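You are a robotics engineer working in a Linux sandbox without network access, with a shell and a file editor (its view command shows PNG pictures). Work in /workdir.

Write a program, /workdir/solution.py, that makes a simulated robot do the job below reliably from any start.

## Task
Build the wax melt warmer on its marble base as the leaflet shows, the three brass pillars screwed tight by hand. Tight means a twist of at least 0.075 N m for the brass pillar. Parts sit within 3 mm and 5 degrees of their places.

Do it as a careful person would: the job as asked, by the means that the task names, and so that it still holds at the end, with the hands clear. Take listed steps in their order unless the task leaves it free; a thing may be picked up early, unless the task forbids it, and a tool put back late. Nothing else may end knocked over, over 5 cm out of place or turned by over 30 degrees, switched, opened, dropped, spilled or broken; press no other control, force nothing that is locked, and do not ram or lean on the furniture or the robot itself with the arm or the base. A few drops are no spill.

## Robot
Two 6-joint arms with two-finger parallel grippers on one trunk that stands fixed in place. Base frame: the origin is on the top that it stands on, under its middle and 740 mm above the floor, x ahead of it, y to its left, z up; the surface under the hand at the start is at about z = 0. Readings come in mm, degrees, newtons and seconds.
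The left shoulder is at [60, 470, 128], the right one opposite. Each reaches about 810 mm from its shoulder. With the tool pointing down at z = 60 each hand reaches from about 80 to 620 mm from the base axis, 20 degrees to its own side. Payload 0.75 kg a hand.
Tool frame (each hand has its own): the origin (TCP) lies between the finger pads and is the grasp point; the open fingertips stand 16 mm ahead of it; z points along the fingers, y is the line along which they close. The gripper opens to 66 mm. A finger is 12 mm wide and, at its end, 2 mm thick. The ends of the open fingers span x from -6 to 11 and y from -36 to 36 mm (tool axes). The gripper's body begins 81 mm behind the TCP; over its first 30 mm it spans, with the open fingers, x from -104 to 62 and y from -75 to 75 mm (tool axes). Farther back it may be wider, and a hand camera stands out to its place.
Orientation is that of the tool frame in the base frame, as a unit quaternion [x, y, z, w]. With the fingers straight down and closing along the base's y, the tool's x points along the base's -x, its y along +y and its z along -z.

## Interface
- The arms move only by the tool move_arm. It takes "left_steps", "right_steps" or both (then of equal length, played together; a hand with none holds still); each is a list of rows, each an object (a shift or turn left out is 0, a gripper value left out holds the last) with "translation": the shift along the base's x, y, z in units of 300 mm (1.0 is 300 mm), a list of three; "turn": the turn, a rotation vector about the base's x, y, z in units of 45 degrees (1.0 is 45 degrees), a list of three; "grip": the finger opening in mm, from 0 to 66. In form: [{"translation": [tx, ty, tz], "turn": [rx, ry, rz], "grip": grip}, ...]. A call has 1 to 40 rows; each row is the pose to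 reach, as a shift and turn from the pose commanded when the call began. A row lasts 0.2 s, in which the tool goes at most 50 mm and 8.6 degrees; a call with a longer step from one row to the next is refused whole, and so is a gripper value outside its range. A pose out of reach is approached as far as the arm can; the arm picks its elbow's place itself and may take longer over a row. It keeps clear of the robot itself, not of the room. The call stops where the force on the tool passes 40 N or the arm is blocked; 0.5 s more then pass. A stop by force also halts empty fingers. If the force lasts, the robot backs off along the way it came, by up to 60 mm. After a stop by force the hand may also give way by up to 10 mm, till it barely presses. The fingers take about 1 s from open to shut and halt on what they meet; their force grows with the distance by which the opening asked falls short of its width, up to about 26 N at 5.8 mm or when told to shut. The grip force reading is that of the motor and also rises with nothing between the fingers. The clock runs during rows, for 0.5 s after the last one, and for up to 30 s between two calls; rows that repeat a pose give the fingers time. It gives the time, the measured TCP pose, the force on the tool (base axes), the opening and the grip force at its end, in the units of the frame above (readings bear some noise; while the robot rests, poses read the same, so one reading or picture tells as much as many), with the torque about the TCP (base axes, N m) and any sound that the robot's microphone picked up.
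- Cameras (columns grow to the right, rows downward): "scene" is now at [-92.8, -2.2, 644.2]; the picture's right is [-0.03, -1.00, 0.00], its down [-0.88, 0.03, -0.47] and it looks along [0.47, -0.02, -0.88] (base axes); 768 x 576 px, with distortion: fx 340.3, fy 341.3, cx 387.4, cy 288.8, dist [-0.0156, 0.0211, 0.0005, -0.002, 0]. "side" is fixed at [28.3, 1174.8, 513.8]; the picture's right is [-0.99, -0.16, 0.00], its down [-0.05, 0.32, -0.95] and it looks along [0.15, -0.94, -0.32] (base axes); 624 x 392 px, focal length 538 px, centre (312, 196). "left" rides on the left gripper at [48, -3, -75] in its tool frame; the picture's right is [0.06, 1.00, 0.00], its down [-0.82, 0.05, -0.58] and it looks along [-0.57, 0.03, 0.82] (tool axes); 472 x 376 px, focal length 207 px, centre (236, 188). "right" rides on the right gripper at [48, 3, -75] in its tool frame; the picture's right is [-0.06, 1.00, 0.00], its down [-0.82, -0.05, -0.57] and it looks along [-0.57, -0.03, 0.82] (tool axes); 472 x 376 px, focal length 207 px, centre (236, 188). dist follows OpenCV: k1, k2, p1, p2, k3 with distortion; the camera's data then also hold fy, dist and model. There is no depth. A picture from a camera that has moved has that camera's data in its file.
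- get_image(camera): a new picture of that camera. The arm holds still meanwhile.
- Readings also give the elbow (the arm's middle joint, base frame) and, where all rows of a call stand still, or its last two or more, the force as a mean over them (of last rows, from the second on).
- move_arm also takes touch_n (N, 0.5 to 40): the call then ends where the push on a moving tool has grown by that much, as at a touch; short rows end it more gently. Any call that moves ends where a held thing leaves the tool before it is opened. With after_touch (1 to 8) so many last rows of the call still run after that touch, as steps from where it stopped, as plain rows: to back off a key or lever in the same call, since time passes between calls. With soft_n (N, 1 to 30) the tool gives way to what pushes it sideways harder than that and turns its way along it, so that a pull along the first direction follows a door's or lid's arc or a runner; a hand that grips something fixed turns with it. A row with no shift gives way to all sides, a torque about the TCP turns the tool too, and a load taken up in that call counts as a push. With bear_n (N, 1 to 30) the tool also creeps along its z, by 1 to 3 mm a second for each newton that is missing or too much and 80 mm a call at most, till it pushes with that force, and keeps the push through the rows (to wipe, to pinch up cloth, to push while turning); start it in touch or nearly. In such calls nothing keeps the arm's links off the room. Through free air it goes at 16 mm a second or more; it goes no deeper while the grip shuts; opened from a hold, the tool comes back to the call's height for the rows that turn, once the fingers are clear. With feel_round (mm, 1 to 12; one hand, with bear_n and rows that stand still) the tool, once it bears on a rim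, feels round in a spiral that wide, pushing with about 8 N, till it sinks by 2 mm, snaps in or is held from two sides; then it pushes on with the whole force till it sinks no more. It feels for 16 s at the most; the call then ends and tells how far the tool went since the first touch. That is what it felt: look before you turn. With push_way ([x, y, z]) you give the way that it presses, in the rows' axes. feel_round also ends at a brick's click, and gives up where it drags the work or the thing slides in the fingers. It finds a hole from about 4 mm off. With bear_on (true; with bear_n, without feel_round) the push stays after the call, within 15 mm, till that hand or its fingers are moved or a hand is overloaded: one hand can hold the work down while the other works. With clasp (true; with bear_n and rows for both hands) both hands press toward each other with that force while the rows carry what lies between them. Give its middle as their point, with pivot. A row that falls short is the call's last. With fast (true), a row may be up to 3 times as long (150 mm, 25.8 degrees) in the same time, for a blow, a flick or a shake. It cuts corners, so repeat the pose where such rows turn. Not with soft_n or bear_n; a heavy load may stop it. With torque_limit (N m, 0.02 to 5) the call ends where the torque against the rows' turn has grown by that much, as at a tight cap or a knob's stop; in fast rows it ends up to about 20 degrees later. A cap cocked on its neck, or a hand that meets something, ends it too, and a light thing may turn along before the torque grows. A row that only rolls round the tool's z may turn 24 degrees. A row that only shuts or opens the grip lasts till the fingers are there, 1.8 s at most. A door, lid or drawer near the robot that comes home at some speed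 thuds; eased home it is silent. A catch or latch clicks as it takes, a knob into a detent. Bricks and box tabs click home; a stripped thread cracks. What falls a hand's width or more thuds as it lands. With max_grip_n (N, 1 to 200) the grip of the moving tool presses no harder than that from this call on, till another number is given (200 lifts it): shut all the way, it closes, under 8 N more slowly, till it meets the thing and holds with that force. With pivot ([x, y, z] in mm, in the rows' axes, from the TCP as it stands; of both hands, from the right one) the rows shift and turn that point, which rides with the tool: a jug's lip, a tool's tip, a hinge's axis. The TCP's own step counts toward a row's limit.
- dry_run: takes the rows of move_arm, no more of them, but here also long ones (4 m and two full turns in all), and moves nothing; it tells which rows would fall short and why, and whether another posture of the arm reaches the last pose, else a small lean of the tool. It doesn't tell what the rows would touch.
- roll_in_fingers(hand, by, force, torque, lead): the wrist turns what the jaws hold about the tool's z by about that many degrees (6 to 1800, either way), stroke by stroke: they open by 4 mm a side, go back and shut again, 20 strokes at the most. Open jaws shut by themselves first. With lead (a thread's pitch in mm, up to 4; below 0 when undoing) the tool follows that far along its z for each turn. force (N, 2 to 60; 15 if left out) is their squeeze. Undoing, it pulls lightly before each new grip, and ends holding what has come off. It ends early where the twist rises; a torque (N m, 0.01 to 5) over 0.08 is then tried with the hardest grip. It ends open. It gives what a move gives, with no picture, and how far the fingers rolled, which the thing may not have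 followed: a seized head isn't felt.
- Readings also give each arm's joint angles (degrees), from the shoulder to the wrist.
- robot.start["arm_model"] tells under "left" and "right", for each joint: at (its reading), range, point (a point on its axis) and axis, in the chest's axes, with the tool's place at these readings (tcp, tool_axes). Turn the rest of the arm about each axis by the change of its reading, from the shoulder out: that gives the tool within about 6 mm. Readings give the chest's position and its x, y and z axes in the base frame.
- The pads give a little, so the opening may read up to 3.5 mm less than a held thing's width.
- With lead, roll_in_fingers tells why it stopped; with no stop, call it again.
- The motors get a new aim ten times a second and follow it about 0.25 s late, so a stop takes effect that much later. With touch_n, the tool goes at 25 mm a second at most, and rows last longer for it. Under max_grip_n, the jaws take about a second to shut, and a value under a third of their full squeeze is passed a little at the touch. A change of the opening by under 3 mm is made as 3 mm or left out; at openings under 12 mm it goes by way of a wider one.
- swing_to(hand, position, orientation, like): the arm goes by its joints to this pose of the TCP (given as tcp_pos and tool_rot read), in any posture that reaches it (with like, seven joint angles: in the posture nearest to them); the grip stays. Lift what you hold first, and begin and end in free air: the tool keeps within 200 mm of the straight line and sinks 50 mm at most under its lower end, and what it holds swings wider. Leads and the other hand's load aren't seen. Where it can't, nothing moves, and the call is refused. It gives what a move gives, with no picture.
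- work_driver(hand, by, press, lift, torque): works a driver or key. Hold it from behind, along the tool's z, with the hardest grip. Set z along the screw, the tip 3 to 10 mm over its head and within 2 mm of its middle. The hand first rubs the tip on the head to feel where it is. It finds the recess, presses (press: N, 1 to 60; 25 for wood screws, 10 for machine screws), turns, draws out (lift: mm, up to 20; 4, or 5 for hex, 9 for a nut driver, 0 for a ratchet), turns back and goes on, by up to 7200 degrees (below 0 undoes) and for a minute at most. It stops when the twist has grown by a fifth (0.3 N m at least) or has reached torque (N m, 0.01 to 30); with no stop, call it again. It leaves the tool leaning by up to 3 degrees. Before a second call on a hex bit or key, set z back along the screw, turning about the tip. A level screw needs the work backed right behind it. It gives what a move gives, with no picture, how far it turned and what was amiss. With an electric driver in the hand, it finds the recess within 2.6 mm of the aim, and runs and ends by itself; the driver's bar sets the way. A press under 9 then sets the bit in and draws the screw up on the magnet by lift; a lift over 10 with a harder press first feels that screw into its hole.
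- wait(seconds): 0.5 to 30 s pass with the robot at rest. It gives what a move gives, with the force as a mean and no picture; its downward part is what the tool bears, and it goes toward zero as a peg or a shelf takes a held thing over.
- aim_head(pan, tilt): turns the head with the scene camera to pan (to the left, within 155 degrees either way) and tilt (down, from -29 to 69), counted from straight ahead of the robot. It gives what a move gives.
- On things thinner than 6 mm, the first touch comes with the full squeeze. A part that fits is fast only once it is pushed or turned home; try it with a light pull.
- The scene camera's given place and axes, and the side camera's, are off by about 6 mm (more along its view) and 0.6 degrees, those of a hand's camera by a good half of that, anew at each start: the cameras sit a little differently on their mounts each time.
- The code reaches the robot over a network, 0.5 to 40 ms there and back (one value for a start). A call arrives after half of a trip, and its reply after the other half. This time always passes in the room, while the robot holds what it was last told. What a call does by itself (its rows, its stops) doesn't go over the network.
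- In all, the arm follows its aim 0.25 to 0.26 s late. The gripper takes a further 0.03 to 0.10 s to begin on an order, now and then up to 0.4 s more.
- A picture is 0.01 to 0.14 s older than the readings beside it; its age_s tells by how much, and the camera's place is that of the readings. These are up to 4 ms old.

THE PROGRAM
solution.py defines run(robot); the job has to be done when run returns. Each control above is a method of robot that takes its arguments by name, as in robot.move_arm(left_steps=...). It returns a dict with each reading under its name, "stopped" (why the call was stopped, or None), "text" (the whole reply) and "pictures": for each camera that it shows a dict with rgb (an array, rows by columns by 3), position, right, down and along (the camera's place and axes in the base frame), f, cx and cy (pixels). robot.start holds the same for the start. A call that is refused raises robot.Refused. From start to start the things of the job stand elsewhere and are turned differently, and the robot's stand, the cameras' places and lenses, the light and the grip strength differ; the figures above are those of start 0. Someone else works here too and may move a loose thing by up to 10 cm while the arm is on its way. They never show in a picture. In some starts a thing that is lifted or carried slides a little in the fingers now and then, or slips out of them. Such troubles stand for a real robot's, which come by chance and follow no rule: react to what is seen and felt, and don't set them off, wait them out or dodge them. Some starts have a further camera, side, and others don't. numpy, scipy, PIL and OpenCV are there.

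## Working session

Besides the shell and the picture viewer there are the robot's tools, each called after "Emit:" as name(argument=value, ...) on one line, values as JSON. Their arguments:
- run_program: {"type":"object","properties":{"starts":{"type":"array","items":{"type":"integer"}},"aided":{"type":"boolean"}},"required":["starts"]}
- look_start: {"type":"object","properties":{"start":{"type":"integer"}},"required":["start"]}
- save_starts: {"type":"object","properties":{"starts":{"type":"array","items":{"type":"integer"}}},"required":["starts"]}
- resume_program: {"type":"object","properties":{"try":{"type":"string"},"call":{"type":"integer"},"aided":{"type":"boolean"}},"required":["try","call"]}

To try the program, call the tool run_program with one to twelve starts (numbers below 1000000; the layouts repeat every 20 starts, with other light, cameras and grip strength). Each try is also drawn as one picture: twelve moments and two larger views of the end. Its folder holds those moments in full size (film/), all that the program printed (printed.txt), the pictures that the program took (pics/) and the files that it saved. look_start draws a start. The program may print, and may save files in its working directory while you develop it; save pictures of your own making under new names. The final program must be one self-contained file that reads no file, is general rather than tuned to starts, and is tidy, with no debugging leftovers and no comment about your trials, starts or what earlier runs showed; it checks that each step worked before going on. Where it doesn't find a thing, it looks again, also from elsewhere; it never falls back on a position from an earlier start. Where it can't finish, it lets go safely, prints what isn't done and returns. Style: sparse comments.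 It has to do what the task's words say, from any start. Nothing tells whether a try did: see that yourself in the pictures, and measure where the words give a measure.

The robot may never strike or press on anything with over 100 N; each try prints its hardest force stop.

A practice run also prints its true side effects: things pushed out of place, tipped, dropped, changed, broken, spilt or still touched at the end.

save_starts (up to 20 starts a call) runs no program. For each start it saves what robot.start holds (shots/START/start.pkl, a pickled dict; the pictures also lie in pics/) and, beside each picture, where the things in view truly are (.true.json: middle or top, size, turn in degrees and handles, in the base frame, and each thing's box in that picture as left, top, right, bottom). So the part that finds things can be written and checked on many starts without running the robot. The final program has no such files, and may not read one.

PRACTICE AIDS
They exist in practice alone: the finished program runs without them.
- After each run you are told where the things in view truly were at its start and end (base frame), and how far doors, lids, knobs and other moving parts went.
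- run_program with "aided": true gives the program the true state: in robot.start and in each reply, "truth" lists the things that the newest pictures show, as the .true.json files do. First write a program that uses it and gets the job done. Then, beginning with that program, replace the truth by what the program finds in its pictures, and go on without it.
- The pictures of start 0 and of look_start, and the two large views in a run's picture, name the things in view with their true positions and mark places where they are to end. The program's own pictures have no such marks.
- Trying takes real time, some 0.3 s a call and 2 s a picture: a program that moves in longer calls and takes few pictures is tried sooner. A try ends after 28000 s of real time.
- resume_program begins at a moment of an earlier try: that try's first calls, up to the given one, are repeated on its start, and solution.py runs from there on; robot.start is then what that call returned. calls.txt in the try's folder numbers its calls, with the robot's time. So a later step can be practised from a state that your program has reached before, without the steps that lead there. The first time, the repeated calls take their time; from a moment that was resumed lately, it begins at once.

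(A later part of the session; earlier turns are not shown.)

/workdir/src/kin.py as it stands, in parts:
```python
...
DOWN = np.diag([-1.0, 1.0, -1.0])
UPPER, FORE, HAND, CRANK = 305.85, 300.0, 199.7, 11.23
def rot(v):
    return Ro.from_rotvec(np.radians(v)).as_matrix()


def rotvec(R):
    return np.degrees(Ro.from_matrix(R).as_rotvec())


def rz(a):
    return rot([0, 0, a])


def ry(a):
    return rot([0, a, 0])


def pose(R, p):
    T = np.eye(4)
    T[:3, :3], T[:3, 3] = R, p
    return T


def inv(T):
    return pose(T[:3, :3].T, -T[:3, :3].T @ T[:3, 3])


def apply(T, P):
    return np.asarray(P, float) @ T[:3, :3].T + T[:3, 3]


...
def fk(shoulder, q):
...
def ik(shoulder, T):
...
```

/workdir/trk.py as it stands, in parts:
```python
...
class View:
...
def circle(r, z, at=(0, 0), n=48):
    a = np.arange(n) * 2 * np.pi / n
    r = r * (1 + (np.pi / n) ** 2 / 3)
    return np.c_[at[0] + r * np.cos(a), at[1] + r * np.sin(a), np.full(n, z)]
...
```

View /workdir/v/a.png

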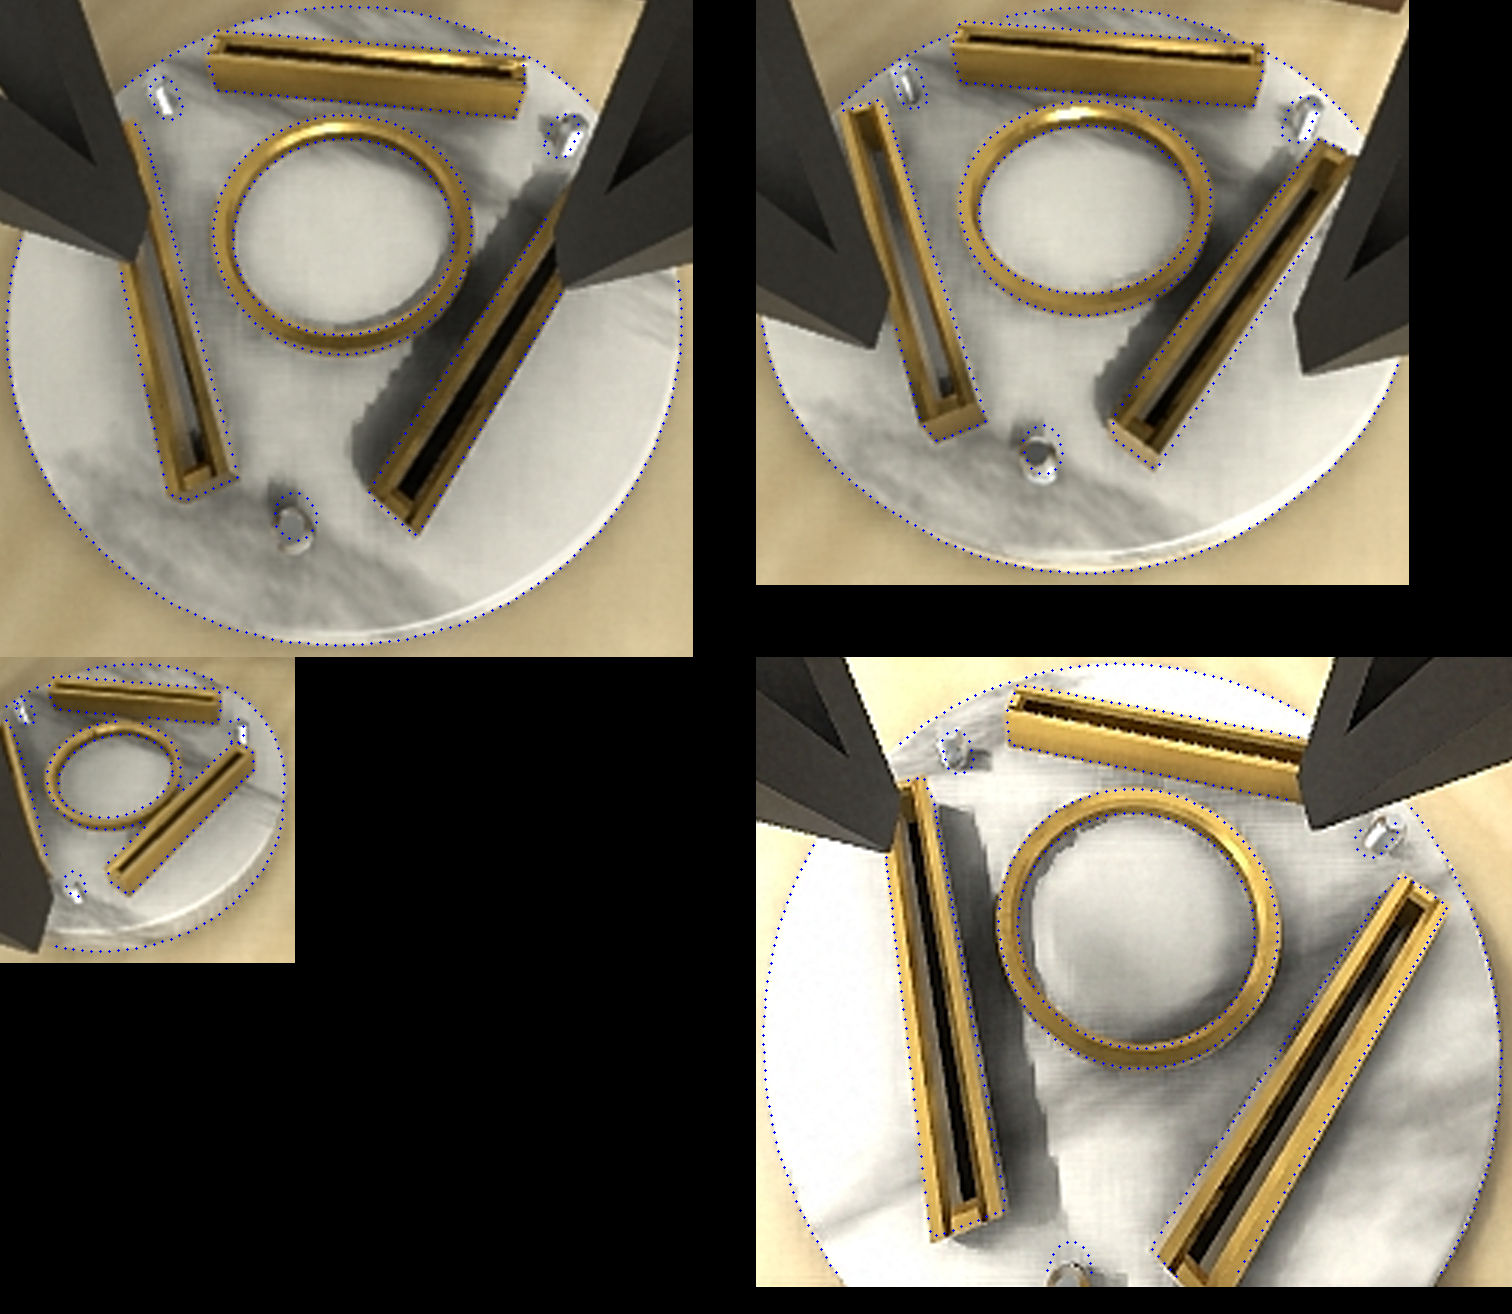

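```bash
cd /workdir; cat > kinfit.py <<'E'
from trk import *
import pickle
from scipy.optimize import least_squares
np.set_printoptions(suppress=True,linewidth=200,precision=2)
def loads(q):
    a,b,c=np.radians([q[1]+CRANK,q[1]+q[2],q[1]+q[2]+q[4]])
    return np.array([0,np.sin(a)+0.55*np.sin(b)+.15*np.sin(c),np.sin(b)+.27*np.sin(c),0,np.sin(c),0])
def kinfit(P,idx,C,verbose=False):
    D=[]
    for k,c in zip(idx,C):
        e=P[k]; h=e['h']; sh=np.array([60,470 if h=='left' else -470,128.0])
        v=View(e['pic']); 
        D.append((h,sh,ik(sh,e['M'])[0],inv(e['M'])@v.T,c))
    Xs={h:np.mean([d[3] for d in D if d[0]==h],0) for h in ('left','right')}
    for h in Xs: Xs[h][:3,:3]=Ro.from_matrix(Xs[h][:3,:3]).as_matrix()
    def res(x,raw=False):
        B=pose(rz(-10+x[2]),[308+x[0],-23+x[1],0]); out=[]
        for h,sh,q,X,c in D:
            y=x[3:21] if h=='left' else x[21:]
            T=fk(sh,q+y[:6]+y[12:18]*loads(q))@Xs[h]@pose(rot(y[9:12]),y[6:9])
            Bm=T@c
            out.append(np.r_[apply(Bm,[0,0,20])-apply(B,[0,0,20]),rotvec(Bm[:3,:3]@B[:3,:3].T)])
        out=np.array(out)
        if raw: return out
        s=np.r_[[.5,.5,.5],np.tile(np.r_[[3]*6,[3]*3,[.5]*3,[1]*6],2)]
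        return np.r_[(out/[.4,.4,.6,.3,.3,.2]).ravel(),x/s]
    x=least_squares(res,np.zeros(39),loss='soft_l1').x
    r=res(x,True)
    if verbose:
        print(Xs['left'],Xs['right'],sep='\n');print(x[:3]); print(x[3:21]); print(x[21:])
        for k,a in zip(idx,r): print(k,a)
    return np.sqrt((r**2).mean(0)),np.median(abs(r),0)
if __name__=='__main__':
    L=pickle.load(open('runs/003_start0/log.pkl','rb'))
    P=[e for e in L if 'pic' in e]
    idx,C,G=pickle.load(open('base_fit.pkl','rb'))
    print(kinfit(P,idx,C,True))
E
python3 kinfit.py
```

```text
[[  0.06  -0.82  -0.57  47.75]
 [  1.     0.05   0.03  -2.57]
 [  0.    -0.58   0.82 -75.3 ]
 [  0.     0.     0.     1.  ]]
[[ -0.06  -0.82  -0.57  48.01]
 [  1.    -0.05  -0.03   3.23]
 [  0.    -0.57   0.82 -75.15]
 [  0.     0.     0.     1.  ]]
[4.14 0.26 0.65]
[-0.28 -0.13 -0.38  1.37 -0.97  1.49 -2.02 -0.38  3.92  0.06  0.18  0.23  0.   -0.    0.41 -0.    0.2   0.  ]
[ 1.7   0.38 -0.01 -3.43 -3.06 -2.16 -2.29 -1.19 -1.1  -0.26 -0.08 -0.06 -0.   -0.01  0.2   0.   -0.26  0.  ]
0 [-0.09  0.07  0.41  0.4   0.28 -0.26]
1 [-0.05 -0.09  0.52  0.5   0.07 -0.09]
2 [ 0.04  0.17 -0.17 -0.03  0.12 -0.13]
3 [-0.1  -0.06  0.37  0.31 -0.02 -0.26]
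4 [-0.27 -0.01  0.05  0.25  0.29 -0.24]
5 [ 0.04 -0.09  0.03 -0.07  0.16  0.04]
6 [ 0.13 -0.05  0.28 -0.19  0.36  0.06]
7 [-0.22  0.11 -0.15  0.03  0.12  0.04]
8 [-0.13  0.27 -0.07  0.08  0.08  0.04]
9 [-0.25  0.18 -0.11 -0.2   0.05  0.03]
10 [-0.27  0.15 -0.18 -0.43 -0.2   0.06]
11 [-0.25  0.    0.06 -0.37 -0.41  0.1 ]
12 [ 0.16  0.13 -0.31 -0.24 -0.18 -0.14]
13 [ 0.47  0.19 -0.03  0.02  0.21  0.03]
14 [ 1.03 -1.07 -1.45 -0.64 -0.21 -0.09]
15 [ 1.07 -0.58 -1.45 -0.45 -0.26 -0.09]
16 [ 0.75  0.13  0.06  0.17  0.62 -0.  ]
17 [-0.   -0.09  0.09 -0.13  0.11 -0.15]
18 [-0.27  0.14  0.69 -0.25 -0.05  0.18]
24 [-0.25 -0.05  0.18 -0.28  0.28  0.09]
25 [ 0.01 -0.04  0.24  0.19  0.1   0.2 ]
26 [-0.02 -0.43  0.14  0.23  0.37 -0.  ]
27 [-0.02  0.07  0.35  0.45  0.28  0.04]
28 [ 0.08 -0.05  0.12 -0.17  0.21  0.2 ]
29 [-0.    0.02 -0.14 -0.31  0.15  0.02]
30 [ 0.32  0.05 -0.48  0.29  0.81 -0.04]
31 [ 0.09 -0.24 -0.17  1.7   1.44  0.32]
32 [-0.21 -0.06  0.21 -0.04  0.11  0.25]
33 [-0.21 -0.05  0.22  0.01  0.08 -0.  ]
34 [-0.52  0.07 -0.16  0.   -0.13 -0.01]
35 [-0.5  -0.03 -0.07  0.03  0.01 -0.19]
36 [ 0.05  0.21  0.08 -0.19 -0.23 -0.21]
37 [ 0.72 -0.11 -0.2  -0.02 -0.13 -0.09]
38 [ 0.95 -0.16  0.04  0.61  0.32  0.14]
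39 [ 0.42  0.3  -0.59  0.15  0.1   0.17]
40 [ 0.76 -0.02 -0.04  0.48  0.5   0.07]
41 [-0.02  0.18  0.06  0.05 -0.17 -0.27]
42 [-0.62  0.09  0.02 -0.29 -0.23  0.18]
(array([0.42, 0.24, 0.42, 0.4 , 0.36, 0.15]), array([0.22, 0.09, 0.17, 0.22, 0.19, 0.09]))
```

```bash
cd /workdir; cat > exp2.py <<'E'
import pickle
LOG=[]
def run(robot):
    rng=np.random.default_rng(int(robot.start['left_tcp_pos'][0]*10))
    sh={'left':np.array([60,470,128.]),'right':np.array([60,-470,128.])}
    T={h:pose(Ro.from_quat(robot.start[h+'_tool_rot']).as_matrix(),robot.start[h+'_tcp_pos']) for h in sh}
    def go(G,hold=2):
        n=1
        for h in sh:
            d=G[h][:3,3]-T[h][:3,3]; w=rotvec(G[h][:3,:3]@T[h][:3,:3].T)
            n=int(max(n,np.ceil(np.linalg.norm(d)/30),np.ceil(np.linalg.norm(w)/8)))
        k={}
        for h in sh:
            d=G[h][:3,3]-T[h][:3,3]; w=rotvec(G[h][:3,:3]@T[h][:3,:3].T)
            rows=[dict(translation=list(d*(i+1)/n/300),turn=list(w*(i+1)/n/45)) for i in range(n)]
            k[h+'_steps']=rows+[rows[-1]]*hold
            T[h]=G[h]
        o=robot.move_arm(**k)
        LOG.append(dict(cmd=dict(T),o={k:v for k,v in o.items() if k not in('pictures','truth')}))
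    for i in range(22):
        G={}
        for h in sh:
            s=np.sign(sh[h][1])
            while True:
                p=np.array([rng.uniform(170,430),s*rng.uniform(90,420),rng.uniform(160,230)])
                az=np.degrees(np.arctan2(p[1]-sh[h][1],p[0]-60))
                G[h]=pose(rz(az)@ry(-rng.uniform(-3,20))@rz(rng.uniform(-50,50))@DOWN,p)
                if 330<ik(sh[h],G[h])[1]<595: break
        go(G)
        for j in range(5):
            G2={}
            for h in sh:
                while True:
                    q=ik(sh[h],T[h])[0]+rng.normal(size=6)*[.5,1.2,1.2,1,1,1]
                    G2[h]=fk(sh[h],q)
                    if ik(sh[h],G2[h])[1]<599 and G2[h][2,3]>140: break
            go(G2,hold=0 if j%2 else 2)
    pickle.dump(LOG,open('log.pkl','wb'))
E
cat src/kin.py exp2.py > solution.py
```

```text
(no output)
```

Emit:
run_program(starts=[1,3], aided=true)

```text
start 1: the program ran to its end; ended at 164 s after 132 calls; force stops 0; side effects: none; picture: runs/004_start1/film.png
truly, at the start (base frame, mm): marble warmer base middle [342.0, 120.0, 15.0], turned -88.0 degrees; teal tealight holder middle [336.0, 390.0, 13.0], turned -98.0 degrees; red night light middle [228.0, 211.0, 11.0], turned 175.0 degrees; amber pane middle [306.0, 280.0, 48.0], turned -95.0 degrees; amber pane middle [356.0, 275.0, 48.0], turned -95.0 degrees; amber pane middle [406.0, 271.0, 48.0], turned -95.0 degrees; black top plate middle [402.0, -145.0, 9.0], turned 56.0 degrees; white melt dish middle [484.0, 114.0, 11.0], turned 124.0 degrees; purple wax melt middle [489.0, 210.0, 10.0], turned -167.0 degrees; brass pillar middle [376.0, 8.0, 59.0], turned -98.0 degrees; brass pillar middle [425.0, 1.0, 59.0], turned -98.0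 degrees; brass pillar middle [475.0, -6.0, 59.0], turned -98.0 degrees; pillar block middle [425.0, 1.0, 11.0], turned -98.0 degrees; pane stand middle [356.0, 275.0, 12.0], turned -95.0 degrees; medium mould tube middle [373.0, -280.0, 40.0], turned -90.0 degrees; wide mould tube middle [278.0, -280.0, 31.0], turned -90.0 degrees
truly, at the end (base frame, mm): marble warmer base middle [342.0, 120.0, 15.0], turned -88.0 degrees; teal tealight holder middle [336.0, 390.0, 13.0], turned -98.0 degrees; red night light middle [228.0, 211.0, 11.0], turned 175.0 degrees; amber pane middle [306.0, 280.0, 48.0], turned -95.0 degrees; amber pane middle [356.0, 275.0, 48.0], turned -95.0 degrees; amber pane middle [406.0, 271.0, 48.0], turned -95.0 degrees; black top plate middle [402.0, -145.0, 9.0], turned 56.0 degrees; white melt dish middle [484.0, 114.0, 11.0], turned 124.0 degrees; purple wax melt middle [489.0, 210.0, 10.0], turned -167.0 degrees; brass pillar middle [376.0, 8.0, 59.0], turned -98.0 degrees; brass pillar middle [425.0, 1.0, 59.0], turned -98.0 degrees; brass pillar middle [475.0, -6.0, 59.0], turned -98.0 degrees; wide mould tube middle [278.0, -280.0, 31.0], turned -90.0 degrees; medium mould tube middle [373.0, -280.0, 40.0], turned -90.0 degrees; yellow mould foot middle [278.0, -370.0, 10.0], turned -90.0 degrees; pane stand middle [356.0, 275.0, 12.0], turned -95.0 degrees

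start 3: the program ran to its end; ended at 167 s after 132 calls; force stops 0; side effects: none; picture: runs/004_start3/film.png
truly, at the start (base frame, mm): marble warmer base middle [367.0, 40.0, 15.0], turned 10.0 degrees; teal tealight holder middle [390.0, 436.0, 13.0], turned 77.0 degrees; red night light middle [199.0, 130.0, 11.0], turned -129.0 degrees; amber pane middle [281.0, 202.0, 48.0], turned -89.0 degrees; amber pane middle [331.0, 203.0, 48.0], turned -89.0 degrees; amber pane middle [381.0, 204.0, 48.0], turned -89.0 degrees; black top plate middle [156.0, -229.0, 9.0], turned -171.0 degrees; white melt dish middle [345.0, -251.0, 11.0], turned -130.0 degrees; purple wax melt middle [339.0, 291.0, 10.0], turned 91.0 degrees; brass pillar middle [275.0, -125.0, 59.0], turned -91.0 degrees; brass pillar middle [325.0, -126.0, 59.0], turned -91.0 degrees; brass pillar middle [375.0, -127.0, 59.0], turned -91.0 degrees; pillar block middle [325.0, -126.0, 11.0], turned -91.0 degrees; pane stand middle [331.0, 203.0, 12.0], turned -89.0 degrees; warmer leaflet middle [600.0, 34.0, 133.0], turned -89.0 degrees; medium mould tube middle [323.0, -380.0, 40.0], turned -90.0 degrees
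truly, at the end (base frame, mm): marble warmer base middle [367.0, 40.0, 15.0], turned 10.0 degrees; teal tealight holder middle [390.0, 436.0, 13.0], turned 77.0 degrees; red night light middle [199.0, 130.0, 11.0], turned -129.0 degrees; amber pane middle [281.0, 202.0, 48.0], turned -89.0 degrees; amber pane middle [331.0, 203.0, 48.0], turned -89.0 degrees; amber pane middle [381.0, 204.0, 48.0], turned -89.0 degrees; black top plate middle [156.0, -229.0, 9.0], turned -171.0 degrees; white melt dish middle [345.0, -251.0, 11.0], turned -130.0 degrees; purple wax melt middle [339.0, 291.0, 10.0], turned 91.0 degrees; brass pillar middle [275.0, -125.0, 59.0], turned -91.0 degrees; brass pillar middle [325.0, -126.0, 59.0], turned -91.0 degrees; brass pillar middle [375.0, -127.0, 59.0], turned -91.0 degrees; slim mould tube middle [418.0, -380.0, 50.0], turned -90.0 degrees; medium mould tube middle [323.0, -380.0, 40.0], turned -90.0 degrees; pane stand middle [331.0, 203.0, 12.0], turned -89.0 degrees; wide mould tube middle [228.0, -380.0, 31.0], turned -90.0 degrees
```

```bash
cd /workdir; python3 -c "import matplotlib" ; cat > lag.py <<'E'
from src.kin import *
import pickle,cv2
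np.set_printoptions(suppress=True,linewidth=200,precision=2)
def qread(o,h):
    j=np.array(o[h+'_joint angles'])[[0,1,3,4,5,6]]
    return j*([-1,1,1,-1,1,-1] if h=='left' else 1)
A=[]
for r in ('004_start1','004_start3'):
    L=pickle.load(open(f'runs/{r}/log.pkl','rb'))
    for h in ('left','right'):
        sh=np.array([60,470 if h=='left' else -470,128.])
        Q=np.array([qread(e['o'],h) for e in L]); Qc=np.array([ik(sh,e['cmd'][h])[0] for e in L])
        E=np.array([np.r_[fk(sh,q)[:3,3]-e['o'][h+'_tcp_pos'],rotvec(fk(sh,q)[:3,:3]@Ro.from_quat(e['o'][h+'_tool_rot']).as_matrix().T)] for q,e in zip(Q,L)])
        print(r,h,E.mean(0),E.std(0))
        A.append((Q[1:],Q[1:]-Qc[1:],np.diff(Q,axis=0),np.diff(Qc,axis=0)))
im=np.full((4*250,6*310,3),255,np.uint8)
for a,(Q,lag,mv,dc) in enumerate(A):
    for j in range(6):
        q=Q; aa,b,c=np.radians([q[:,1]+CRANK,q[:,1]+q[:,2],q[:,1]+q[:,2]+q[:,4]])
        x=[np.arange(len(q))/len(q),(np.sin(aa)+.55*np.sin(b)+.15*np.sin(c))/1.6,(np.sin(b)+.27*np.sin(c))/1.2,.5+q[:,5]/120,(np.sin(c)+.1)/.5,np.arange(len(q))/len(q)][j]
        sc=[100,35,35,50,50,100][j]
        for g in range(-3,4): cv2.line(im,(j*310,a*250+125-g*sc),(j*310+300,a*250+125-g*sc),(200,200,200) if g else (0,0,0)) if abs(g*sc)<125 else 0
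        for i in range(len(q)):
            col=(0,0,255) if mv[i,j]>.15 else (255,0,0) if mv[i,j]<-.15 else (0,180,0)
            cv2.circle(im,(int(j*310+x[i]*300),int(a*250+125-lag[i,j]*sc)),4 if i%6==5 else 2,col,-1)
cv2.imwrite('v/a.png',im)
E
python3 lag.py
```

```text
004_start1 left [-0.06  0.04 -0.01  0.03  0.03 -0.04] [0.21 0.22 0.25 0.06 0.06 0.06]
004_start1 right [-0.05 -0.02  0.02 -0.02  0.02  0.05] [0.19 0.21 0.26 0.06 0.07 0.06]
004_start3 left [-0.06  0.04 -0.01  0.04  0.03 -0.05] [0.2  0.19 0.25 0.06 0.06 0.06]
004_start3 right [-0.05 -0.04 -0.03 -0.04  0.02  0.05] [0.2  0.22 0.25 0.06 0.07 0.06]Traceback (most recent call last):
  File "<string>", line 1, in <module>
    import matplotlib
ModuleNotFoundError: No module named 'matplotlib'
```

View /workdir/v/a.png

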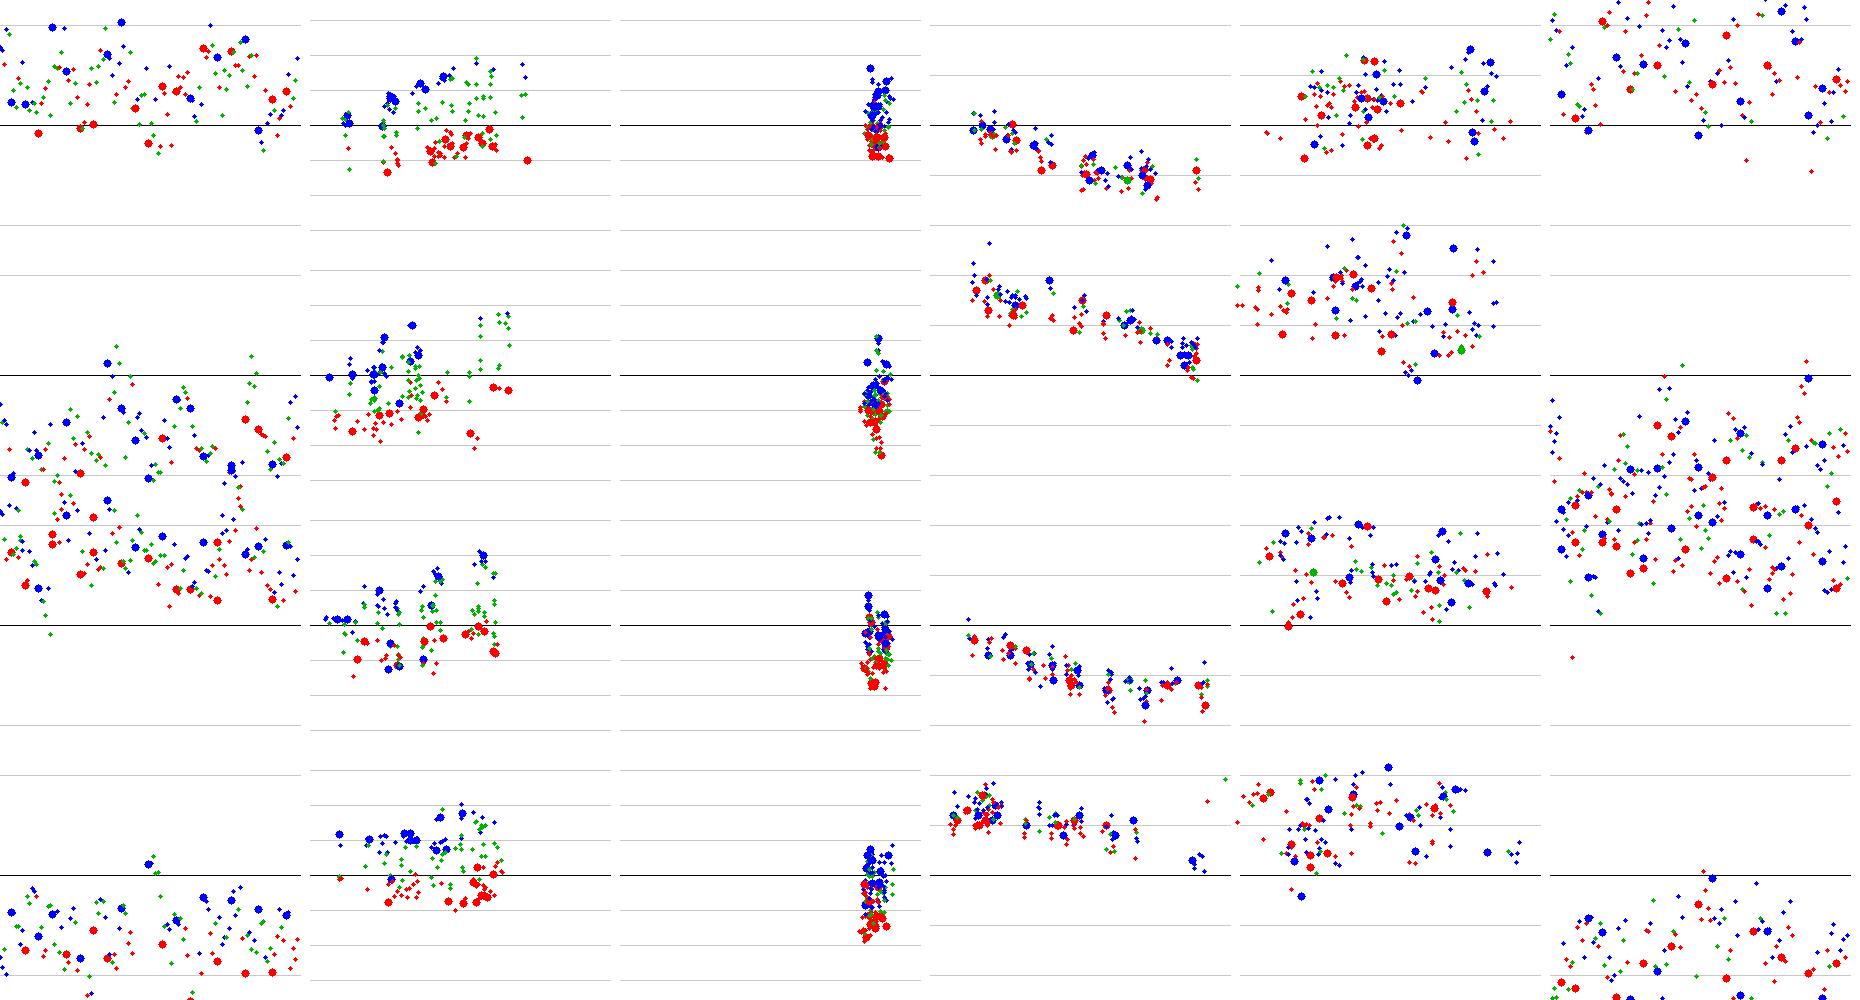

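```bash
cd /workdir; cat > lag2.py <<'E'
from src.kin import *
import pickle,cv2
from scipy.optimize import least_squares
np.set_printoptions(suppress=True,linewidth=200,precision=2)
def qread(o,h):
    j=np.array(o[h+'_joint angles'])[[0,1,3,4,5,6]]
    return j*([-1,1,1,-1,1,-1] if h=='left' else 1)
A=[]
def ld(Q):
    aa,b,c=np.radians([Q[:,1]+CRANK,Q[:,1]+Q[:,2],Q[:,1]+Q[:,2]+Q[:,4]])
    return np.c_[0*aa,np.sin(aa)+.55*np.sin(b)+.15*np.sin(c),np.sin(b)+.27*np.sin(c),np.sin(np.radians(Q[:,5])),np.sin(c),0*aa]
for r in ('004_start1','004_start3'):
    L=pickle.load(open(f'runs/{r}/log.pkl','rb'))
    st=pickle.load(open(f'shots/{r[9:]}/start.pkl','rb'))
    for h in ('left','right'):
        sh=np.array([60,470 if h=='left' else -470,128.])
        Q=np.array([qread(e['o'],h) for e in L]); mv=np.diff(Q,axis=0,prepend=Q[:1]); l=ld(Q)
        def qc(x): return np.array([ik(sh,pose(e['cmd'][h][:3,:3]@rot(x[3:6]),e['cmd'][h][:3,3]+x[:3]))[0] for e in L])
        def res(x,show=False):
            lag=Q-qc(x); out=[]
            for j in range(6):
                m=abs(mv[:,j])>.15; s=np.sign(mv[m,j])
                X=np.c_[s*0+1,s,l[m,j],l[m,j]*s]
                if j in(0,5): X=X[:,1:2]
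                if j==2: X=X[:,:2]
                c=np.linalg.lstsq(X,lag[m,j],rcond=None)[0]; out.append(lag[m,j]-X@c)
                if show: print('  j',j,c,'rms %.3f'%out[-1].std())
            return np.concatenate(out)
        x=least_squares(res,np.zeros(6),loss='soft_l1',f_scale=.1).x
        print(r,h,x,'start rot to DOWN',rotvec(Ro.from_quat(st[h+'_tool_rot']).as_matrix().T@DOWN),np.array(st[h+'_tcp_pos'])+x[:3]); res(x,True)
        A.append((Q,Q-qc(x),mv,l))
im=np.full((4*200,6*260,3),255,np.uint8)
for a,(Q,lag,mv,l) in enumerate(A):
    for j in range(6):
        x=[np.arange(len(Q))/len(Q),l[:,1]/1.6,(l[:,2]-.9)*3,.5+l[:,3]/2,(l[:,4]+.1)/.5,np.arange(len(Q))/len(Q)][j]
        sc=[150,35,50,70,70,150][j]
        for g in range(-3,4): cv2.line(im,(j*260,a*200+100-g*sc),(j*260+250,a*200+100-g*sc),(200,200,200) if g else (0,0,0)) if abs(g*sc)<100 else 0
        for i in range(len(Q)):
            col=(0,0,255) if mv[i,j]>.15 else (255,0,0) if mv[i,j]<-.15 else (0,180,0)
            cv2.circle(im,(int(j*260+x[i]*250),int(a*200+100-lag[i,j]*sc)),4 if i%6==0 else 2,col,-1)
cv2.imwrite('v/a.png',im)
E
python3 lag2.py
```

```text
004_start1 left [-0.91  0.78  4.7   0.76 -0.71  0.01] start rot to DOWN [ 0.34 -0.34  0.  ] [295.69 195.18 282.3 ]
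  j 0 [-0.15] rms 0.210
  j 1 [ 0.14 -0.47  1.21 -0.65] rms 0.207
  j 2 [ 0.04 -0.38] rms 0.283
  j 3 [ 0.1  -0.1   0.03  0.03] rms 0.159
  j 4 [ 0.22 -0.13  1.   -0.36] rms 0.229
  j 5 [-0.11] rms 0.236
004_start1 right [-1.46 -1.57  9.14 -1.15 -0.71 -0.06] start rot to DOWN [-0.69 -0.46  0.  ] [346.64 -68.37 247.24]
  j 0 [-0.12] rms 0.217
  j 1 [ 0.24 -0.65  0.83 -0.34] rms 0.285
  j 2 [ 0.05 -0.38] rms 0.238
  j 3 [ 0.01 -0.12 -0.05  0.07] rms 0.164
  j 4 [ 0.31 -0.17  0.37  0.02] rms 0.234
  j 5 [-0.11] rms 0.275
004_start3 left [-0.28  0.87  9.72  0.96 -0.68  0.  ] start rot to DOWN [ 0.69 -0.57 -0.11] [336.42 109.57 225.12]
  j 0 [-0.11] rms 0.153
  j 1 [ 0.2  -0.41  0.96 -0.5 ] rms 0.343
  j 2 [ 0.55 -0.46] rms 0.244
  j 3 [ 0.03 -0.08 -0.07 -0.06] rms 0.162
  j 4 [-0.21 -0.15  0.39 -0.11] rms 0.193
  j 5 [-0.13] rms 0.217
004_start3 right [-0.42 -0.52  9.22 -0.89 -0.8   0.04] start rot to DOWN [-0.57 -0.46  0.11] [ 327.08 -135.82  225.82]
  j 0 [-0.17] rms 0.154
  j 1 [ 0.38 -0.46  0.9  -0.47] rms 0.193
  j 2 [ 0.49 -0.41] rms 0.221
  j 3 [-0.   -0.12  0.09 -0.01] rms 0.154
  j 4 [-0.17 -0.14  0.02 -0.12] rms 0.198
  j 5 [-0.14] rms 0.210
```

View /workdir/v/a.png

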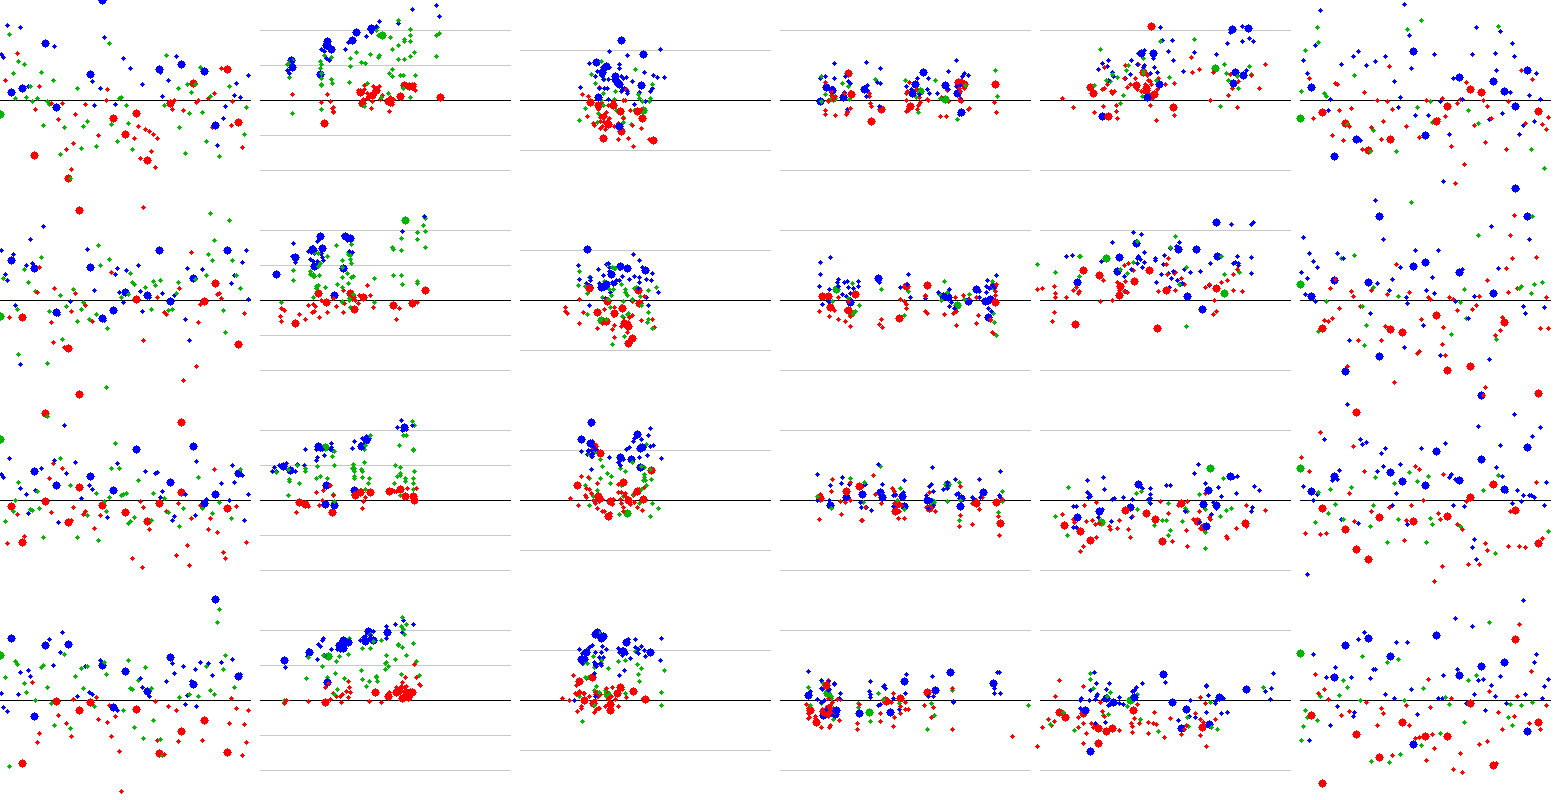

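```bash
cd /workdir; cat > lag3.py <<'E'
from src.kin import *
import pickle,cv2
from scipy.optimize import least_squares
np.set_printoptions(suppress=True,linewidth=200,precision=3)
def qread(o,h):
    j=np.array(o[h+'_joint angles'])[[0,1,3,4,5,6]]
    return j*([-1,1,1,-1,1,-1] if h=='left' else 1)
def jac(sh,q):
    T=fk(sh,q); J=[]
    for d in np.eye(6):
        T2=fk(sh,q+d*.01); J.append(np.r_[T2[:3,3]-T[:3,3],rotvec(T2[:3,:3]@T[:3,:3].T)]/.01)
    return np.array(J).T
def ld(Q):
    aa,b,c=np.radians([Q[:,1]+CRANK,Q[:,1]+Q[:,2],Q[:,1]+Q[:,2]+Q[:,4]])
    return np.c_[0*aa,np.sin(aa)+.55*np.sin(b)+.15*np.sin(c),np.sin(b)+.27*np.sin(c),np.sin(np.radians(Q[:,5])),np.sin(c),0*aa]
A=[]
for r in ('004_start1','004_start3'):
    L=pickle.load(open(f'runs/{r}/log.pkl','rb'))
    st=pickle.load(open(f'shots/{r[9:]}/start.pkl','rb'))
    for h in ('left','right'):
        sh=np.array([60,470 if h=='left' else -470,128.])
        R0=Ro.from_quat(st[h+'_tool_rot']).as_matrix().T@DOWN
        Q=np.array([qread(e['o'],h) for e in L]); mv=np.diff(Q,axis=0,prepend=Q[:1]); l=ld(Q)
        tau=np.array([jac(sh,q).T@np.r_[np.array(e['o'].get(h+'_mean force',e['o'][h+'_ft_force']))*57.3/1000,e['o'][h+'_wrist_torque']] for q,e in zip(Q,L)])
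        def qc(x): return np.array([ik(sh,pose(e['cmd'][h][:3,:3]@R0,e['cmd'][h][:3,3]+x[:3]))[0] for e in L])
        def res(x,show=False):
            lag=Q-qc(x); out=[]
            for j in range(6):
                X=np.c_[tau[:,j],l[:,j]*0+1,l[:,j]]
                if j in(0,5): X=X[:,:1]
                c=np.linalg.lstsq(X,lag[:,j],rcond=None)[0]; out.append(lag[:,j]-X@c)
                if show: print('  j',j,c,'rms %.3f'%out[-1].std(), 'held %.3f'%out[-1][[i%6 in (0,1,3,5) for i in range(len(Q))]].std(),'tau +/-',np.median(tau[mv[:,j]>.2,j]).round(2),np.median(tau[mv[:,j]<-.2,j]).round(2),tau[mv[:,j]<-.2,j].std().round(2))
            if show: print(out[0][:36].round(2))
            return np.concatenate(out)
        x=least_squares(res,np.zeros(3),loss='soft_l1',f_scale=.1).x
        print(r,h,x); res(x,True)
E
python3 lag3.py
```

```text
004_start1 left [-0.57   2.339  4.507]
  j 0 [0.666] rms 0.238 held 0.237 tau +/- -0.12 0.09 0.1
  j 1 [0.435 0.303 0.588] rms 0.749 held 0.777 tau +/- 0.24 0.01 0.48
  j 2 [ 0.301  0.963 -0.814] rms 0.342 held 0.344 tau +/- -1.23 1.31 0.42
  j 3 [ 0.669 -0.286 -0.415] rms 0.185 held 0.164 tau +/- -0.05 0.02 0.09
  j 4 [ 0.029 -0.107  0.673] rms 0.366 held 0.360 tau +/- -0.06 0.1 0.7
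  j 5 [3.354] rms 0.305 held 0.312 tau +/- -0.01 0.01 0.02
[-0.02  0.2   0.2   0.31  0.43  0.54 -0.19  0.05  0.11  0.35  0.3   0.32  0.09  0.12 -0.12 -0.09 -0.01 -0.04 -0.49 -0.24 -0.07 -0.   -0.07 -0.28  0.42  0.05 -0.2   0.14  0.1   0.27  0.04  0.15 -0.06
  0.18 -0.11 -0.14]
004_start1 right [-0.536 -2.669 12.406]
  j 0 [0.45] rms 0.259 held 0.267 tau +/- -0.1 0.1 0.11
  j 1 [0.381 0.062 0.814] rms 0.733 held 0.751 tau +/- 0.24 0.03 0.4
  j 2 [ 0.277 -0.17   0.965] rms 0.292 held 0.293 tau +/- -1.44 1.37 0.56
  j 3 [ 0.732  0.416 -0.374] rms 0.194 held 0.172 tau +/- -0.01 0.02 0.09
  j 4 [ 0.064 -0.462 -0.326] rms 0.381 held 0.377 tau +/- -0.17 0.09 0.71
  j 5 [1.365] rms 0.333 held 0.351 tau +/- -0.01 0.01 0.02
[-0.07  0.24  0.31  0.11  0.12 -0.11  0.12  0.17 -0.18 -0.19 -0.36 -0.58 -0.16  0.07  0.2   0.07  0.37  0.25  0.07  0.01 -0.11  0.19  0.26  0.31 -0.83 -0.5  -0.17 -0.17 -0.29  0.04  0.05 -0.    0.24
 -0.04 -0.1   0.13]
004_start3 left [0.926 1.38  8.454]
  j 0 [0.351] rms 0.182 held 0.175 tau +/- -0.1 0.08 0.09
  j 1 [0.101 0.35  0.496] rms 0.677 held 0.672 tau +/- 0.45 -0.04 0.45
  j 2 [ 0.302  1.274 -0.828] rms 0.267 held 0.275 tau +/- -1.34 1.63 0.46
  j 3 [ 0.307 -0.206 -0.169] rms 0.183 held 0.158 tau +/- -0.02 0.01 0.1
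  j 4 [-0.057 -0.028  0.175] rms 0.280 held 0.273 tau +/- -0.02 -0.19 0.81
  j 5 [2.566] rms 0.246 held 0.240 tau +/- -0.0 0.01 0.02
[ 0.28  0.07  0.04 -0.15 -0.3   0.19 -0.08 -0.15 -0.19 -0.11  0.15  0.01 -0.24 -0.18  0.07 -0.07 -0.14 -0.06  0.02 -0.15 -0.21 -0.16 -0.04 -0.41 -0.13  0.41  0.12 -0.14  0.21  0.11  0.02 -0.24  0.16
  0.17  0.35  0.07]
004_start3 right [ 0.556 -1.973  6.252]
  j 0 [0.692] rms 0.213 held 0.186 tau +/- -0.12 0.14 0.12
  j 1 [0.236 0.666 0.096] rms 0.689 held 0.691 tau +/- 0.32 0.21 0.54
  j 2 [ 0.294 -2.206  2.265] rms 0.327 held 0.331 tau +/- -1.41 1.54 0.4
  j 3 [ 0.499  0.27  -0.199] rms 0.180 held 0.163 tau +/- -0.01 0.05 0.1
  j 4 [0.031 0.166 0.117] rms 0.284 held 0.294 tau +/- -0.19 0.35 0.81
  j 5 [1.966] rms 0.233 held 0.225 tau +/- -0.01 0.02 0.02
[ 0.27  0.02 -0.17  0.22 -0.11 -0.26  0.49  0.48  0.29  0.29 -0.13  0.28 -0.16  0.26 -0.05  0.36  0.18  0.38 -0.   -0.12 -0.04 -0.08  0.35  0.35  0.3   0.06  0.29  0.04 -0.11 -0.07  0.13  0.01  0.41
  0.45  0.26  0.  ]
```

```bash
cd /workdir; cat >> src/kin.py <<'E'


def jacobian(shoulder, q):
    T = fk(shoulder, q)
    moved = [fk(shoulder, q + d) for d in np.eye(6) * 0.01]
    return np.array([gap(T, M) for M in moved]).T / 0.01


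def gap(A, B):
    """Shift and turn, in the base frame, that take pose A to pose B."""
    return np.r_[B[:3, 3] - A[:3, 3], rotvec(B[:3, :3] @ A[:3, :3].T)]


def nudge(T, d):
    return pose(rot(d[3:6]) @ T[:3, :3], T[:3, 3] + d[:3])
E
cat > exp3.py <<'E'
import pickle
LOG=[]
class Arm:
    def __init__(s, robot, side):
        s.robot, s.side = robot, side
        s.shoulder=np.array([60,470 if side=='left' else -470,128.])
        s.width=np.array([.34,1.,.9,.2,.35,.3])
        s.slack=np.zeros(6); s.way=np.zeros(6)
        s.read(robot.start)
    def read(s,o):
        q=np.array(o[s.side+'_joint angles'])[[0,1,3,4,5,6]]*([-1,1,1,-1,1,-1] if s.side=='left' else 1)
        M=pose(Ro.from_quat(o[s.side+'_tool_rot']).as_matrix(),o[s.side+'_tcp_pos'])
        J=jacobian(s.shoulder,q)[:3]
        s.q=q+J.T@np.linalg.solve(J@J.T+np.eye(3),M[:3,3]-fk(s.shoulder,q)[:3,3])
        s.T=fk(s.shoulder,s.q); s.o=o
    def band(s,q):
        a,b=np.radians([q[1]+CRANK,q[1]+q[2]])
        load=np.sin(a)+.55*np.sin(b)
        mid=np.array([0,-.9*load,0,0,0,0])
        return mid, s.width*[1,.9+abs(load),1,1,1,1]/2
    def move(s,goal,speed=100,hold=2,minrows=2,eps=0.04):
        d=gap(s.T,goal)
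        dist=max(np.linalg.norm(d[:3]),np.linalg.norm(d[3:])*3.5)
        n=int(max(minrows,np.ceil(dist/speed*5*1.5),min(6,np.sqrt(dist)*1.3)))
        t=np.arange(1,n+1)/n; t=t*t*(3-2*t)
        last=s.q.copy(); u=s.slack.copy(); way=s.way.copy(); run=np.zeros(6); turned=np.zeros(6,bool)
        c0=s.q+s.band(s.q)[0]+u; C0=fk(s.shoulder,c0); rows=[]
        for a in t:
            q=ik(s.shoulder,nudge(s.T,d*a))[0]
            mid,half=s.band(q)
            go=abs(q-last)>eps; sg=np.sign(q-last)
            flip=go&(sg!=way)
            turned|=flip&(way!=0)
            run[flip]=0; run[go]+=abs(q-last)[go]
            way[go]=sg[go]; last[go]=q[go]
            u=np.where(go,way*half,u)
            c=last+mid+u
            g=gap(C0,fk(s.shoulder,c))
            rows.append(dict(translation=list(g[:3]/300),turn=list(g[3:]/45)))
        q0=s.q; way0=s.way
        s.read(s.robot.move_arm(**{s.side+'_steps':rows+rows[-1:]*hold}))
        mid,half=s.band(s.q)
        seen=c-mid-s.q
        short=(last-s.q)*way
        slid=(run>0)&(run-short>0.06)
        small=abs(last-q0).max()<3
        if small:
            learn=turned&(run>0)
            s.width*=np.where(learn,np.clip(1+0.6*np.where(slid,short,np.maximum(short,0.15*half))/(2*half),.7,1.3),1)
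            half=s.band(s.q)[1]
        s.slack=np.where(slid,way*half,np.clip(seen,-half,half)); s.way=way
        LOG.append(dict(side=s.side,err=gap(goal,s.T),dq=last-q0,short=short,width=s.width.copy(),turned=turned))
        return gap(goal,s.T)
def run(robot):
    np.set_printoptions(suppress=True,linewidth=200,precision=2)
    rng=np.random.default_rng(5)
    for side in ('left','right'):
        A=Arm(robot,side); sg=np.sign(A.shoulder[1])
        for i in range(8):
            while True:
                p=np.array([rng.uniform(250,430),sg*rng.uniform(60,300),rng.uniform(160,190)])
                az=np.degrees(np.arctan2(p[1]-A.shoulder[1],p[0]-60))
                G=pose(rz(az+rng.uniform(-50,50))@DOWN,p)
                if 450<ik(A.shoulder,G)[1]<595: break
            out=[A.move(G,hold=2+2*(i%2))[:3] for k in range(4)]
            G[2,3]-=15
            out+=[A.move(G,speed=30,hold=2+2*(i%2))[:3] for k in range(2)]
            print(side,int(ik(A.shoulder,G)[1]),*[o.round(1) for o in out],A.width)
        A.move(pose(DOWN,[250,sg*350,220]))
    pickle.dump(LOG,open('log.pkl','wb'))
E
cat src/kin.py exp3.py > solution.py
```

```text
(no output)
```

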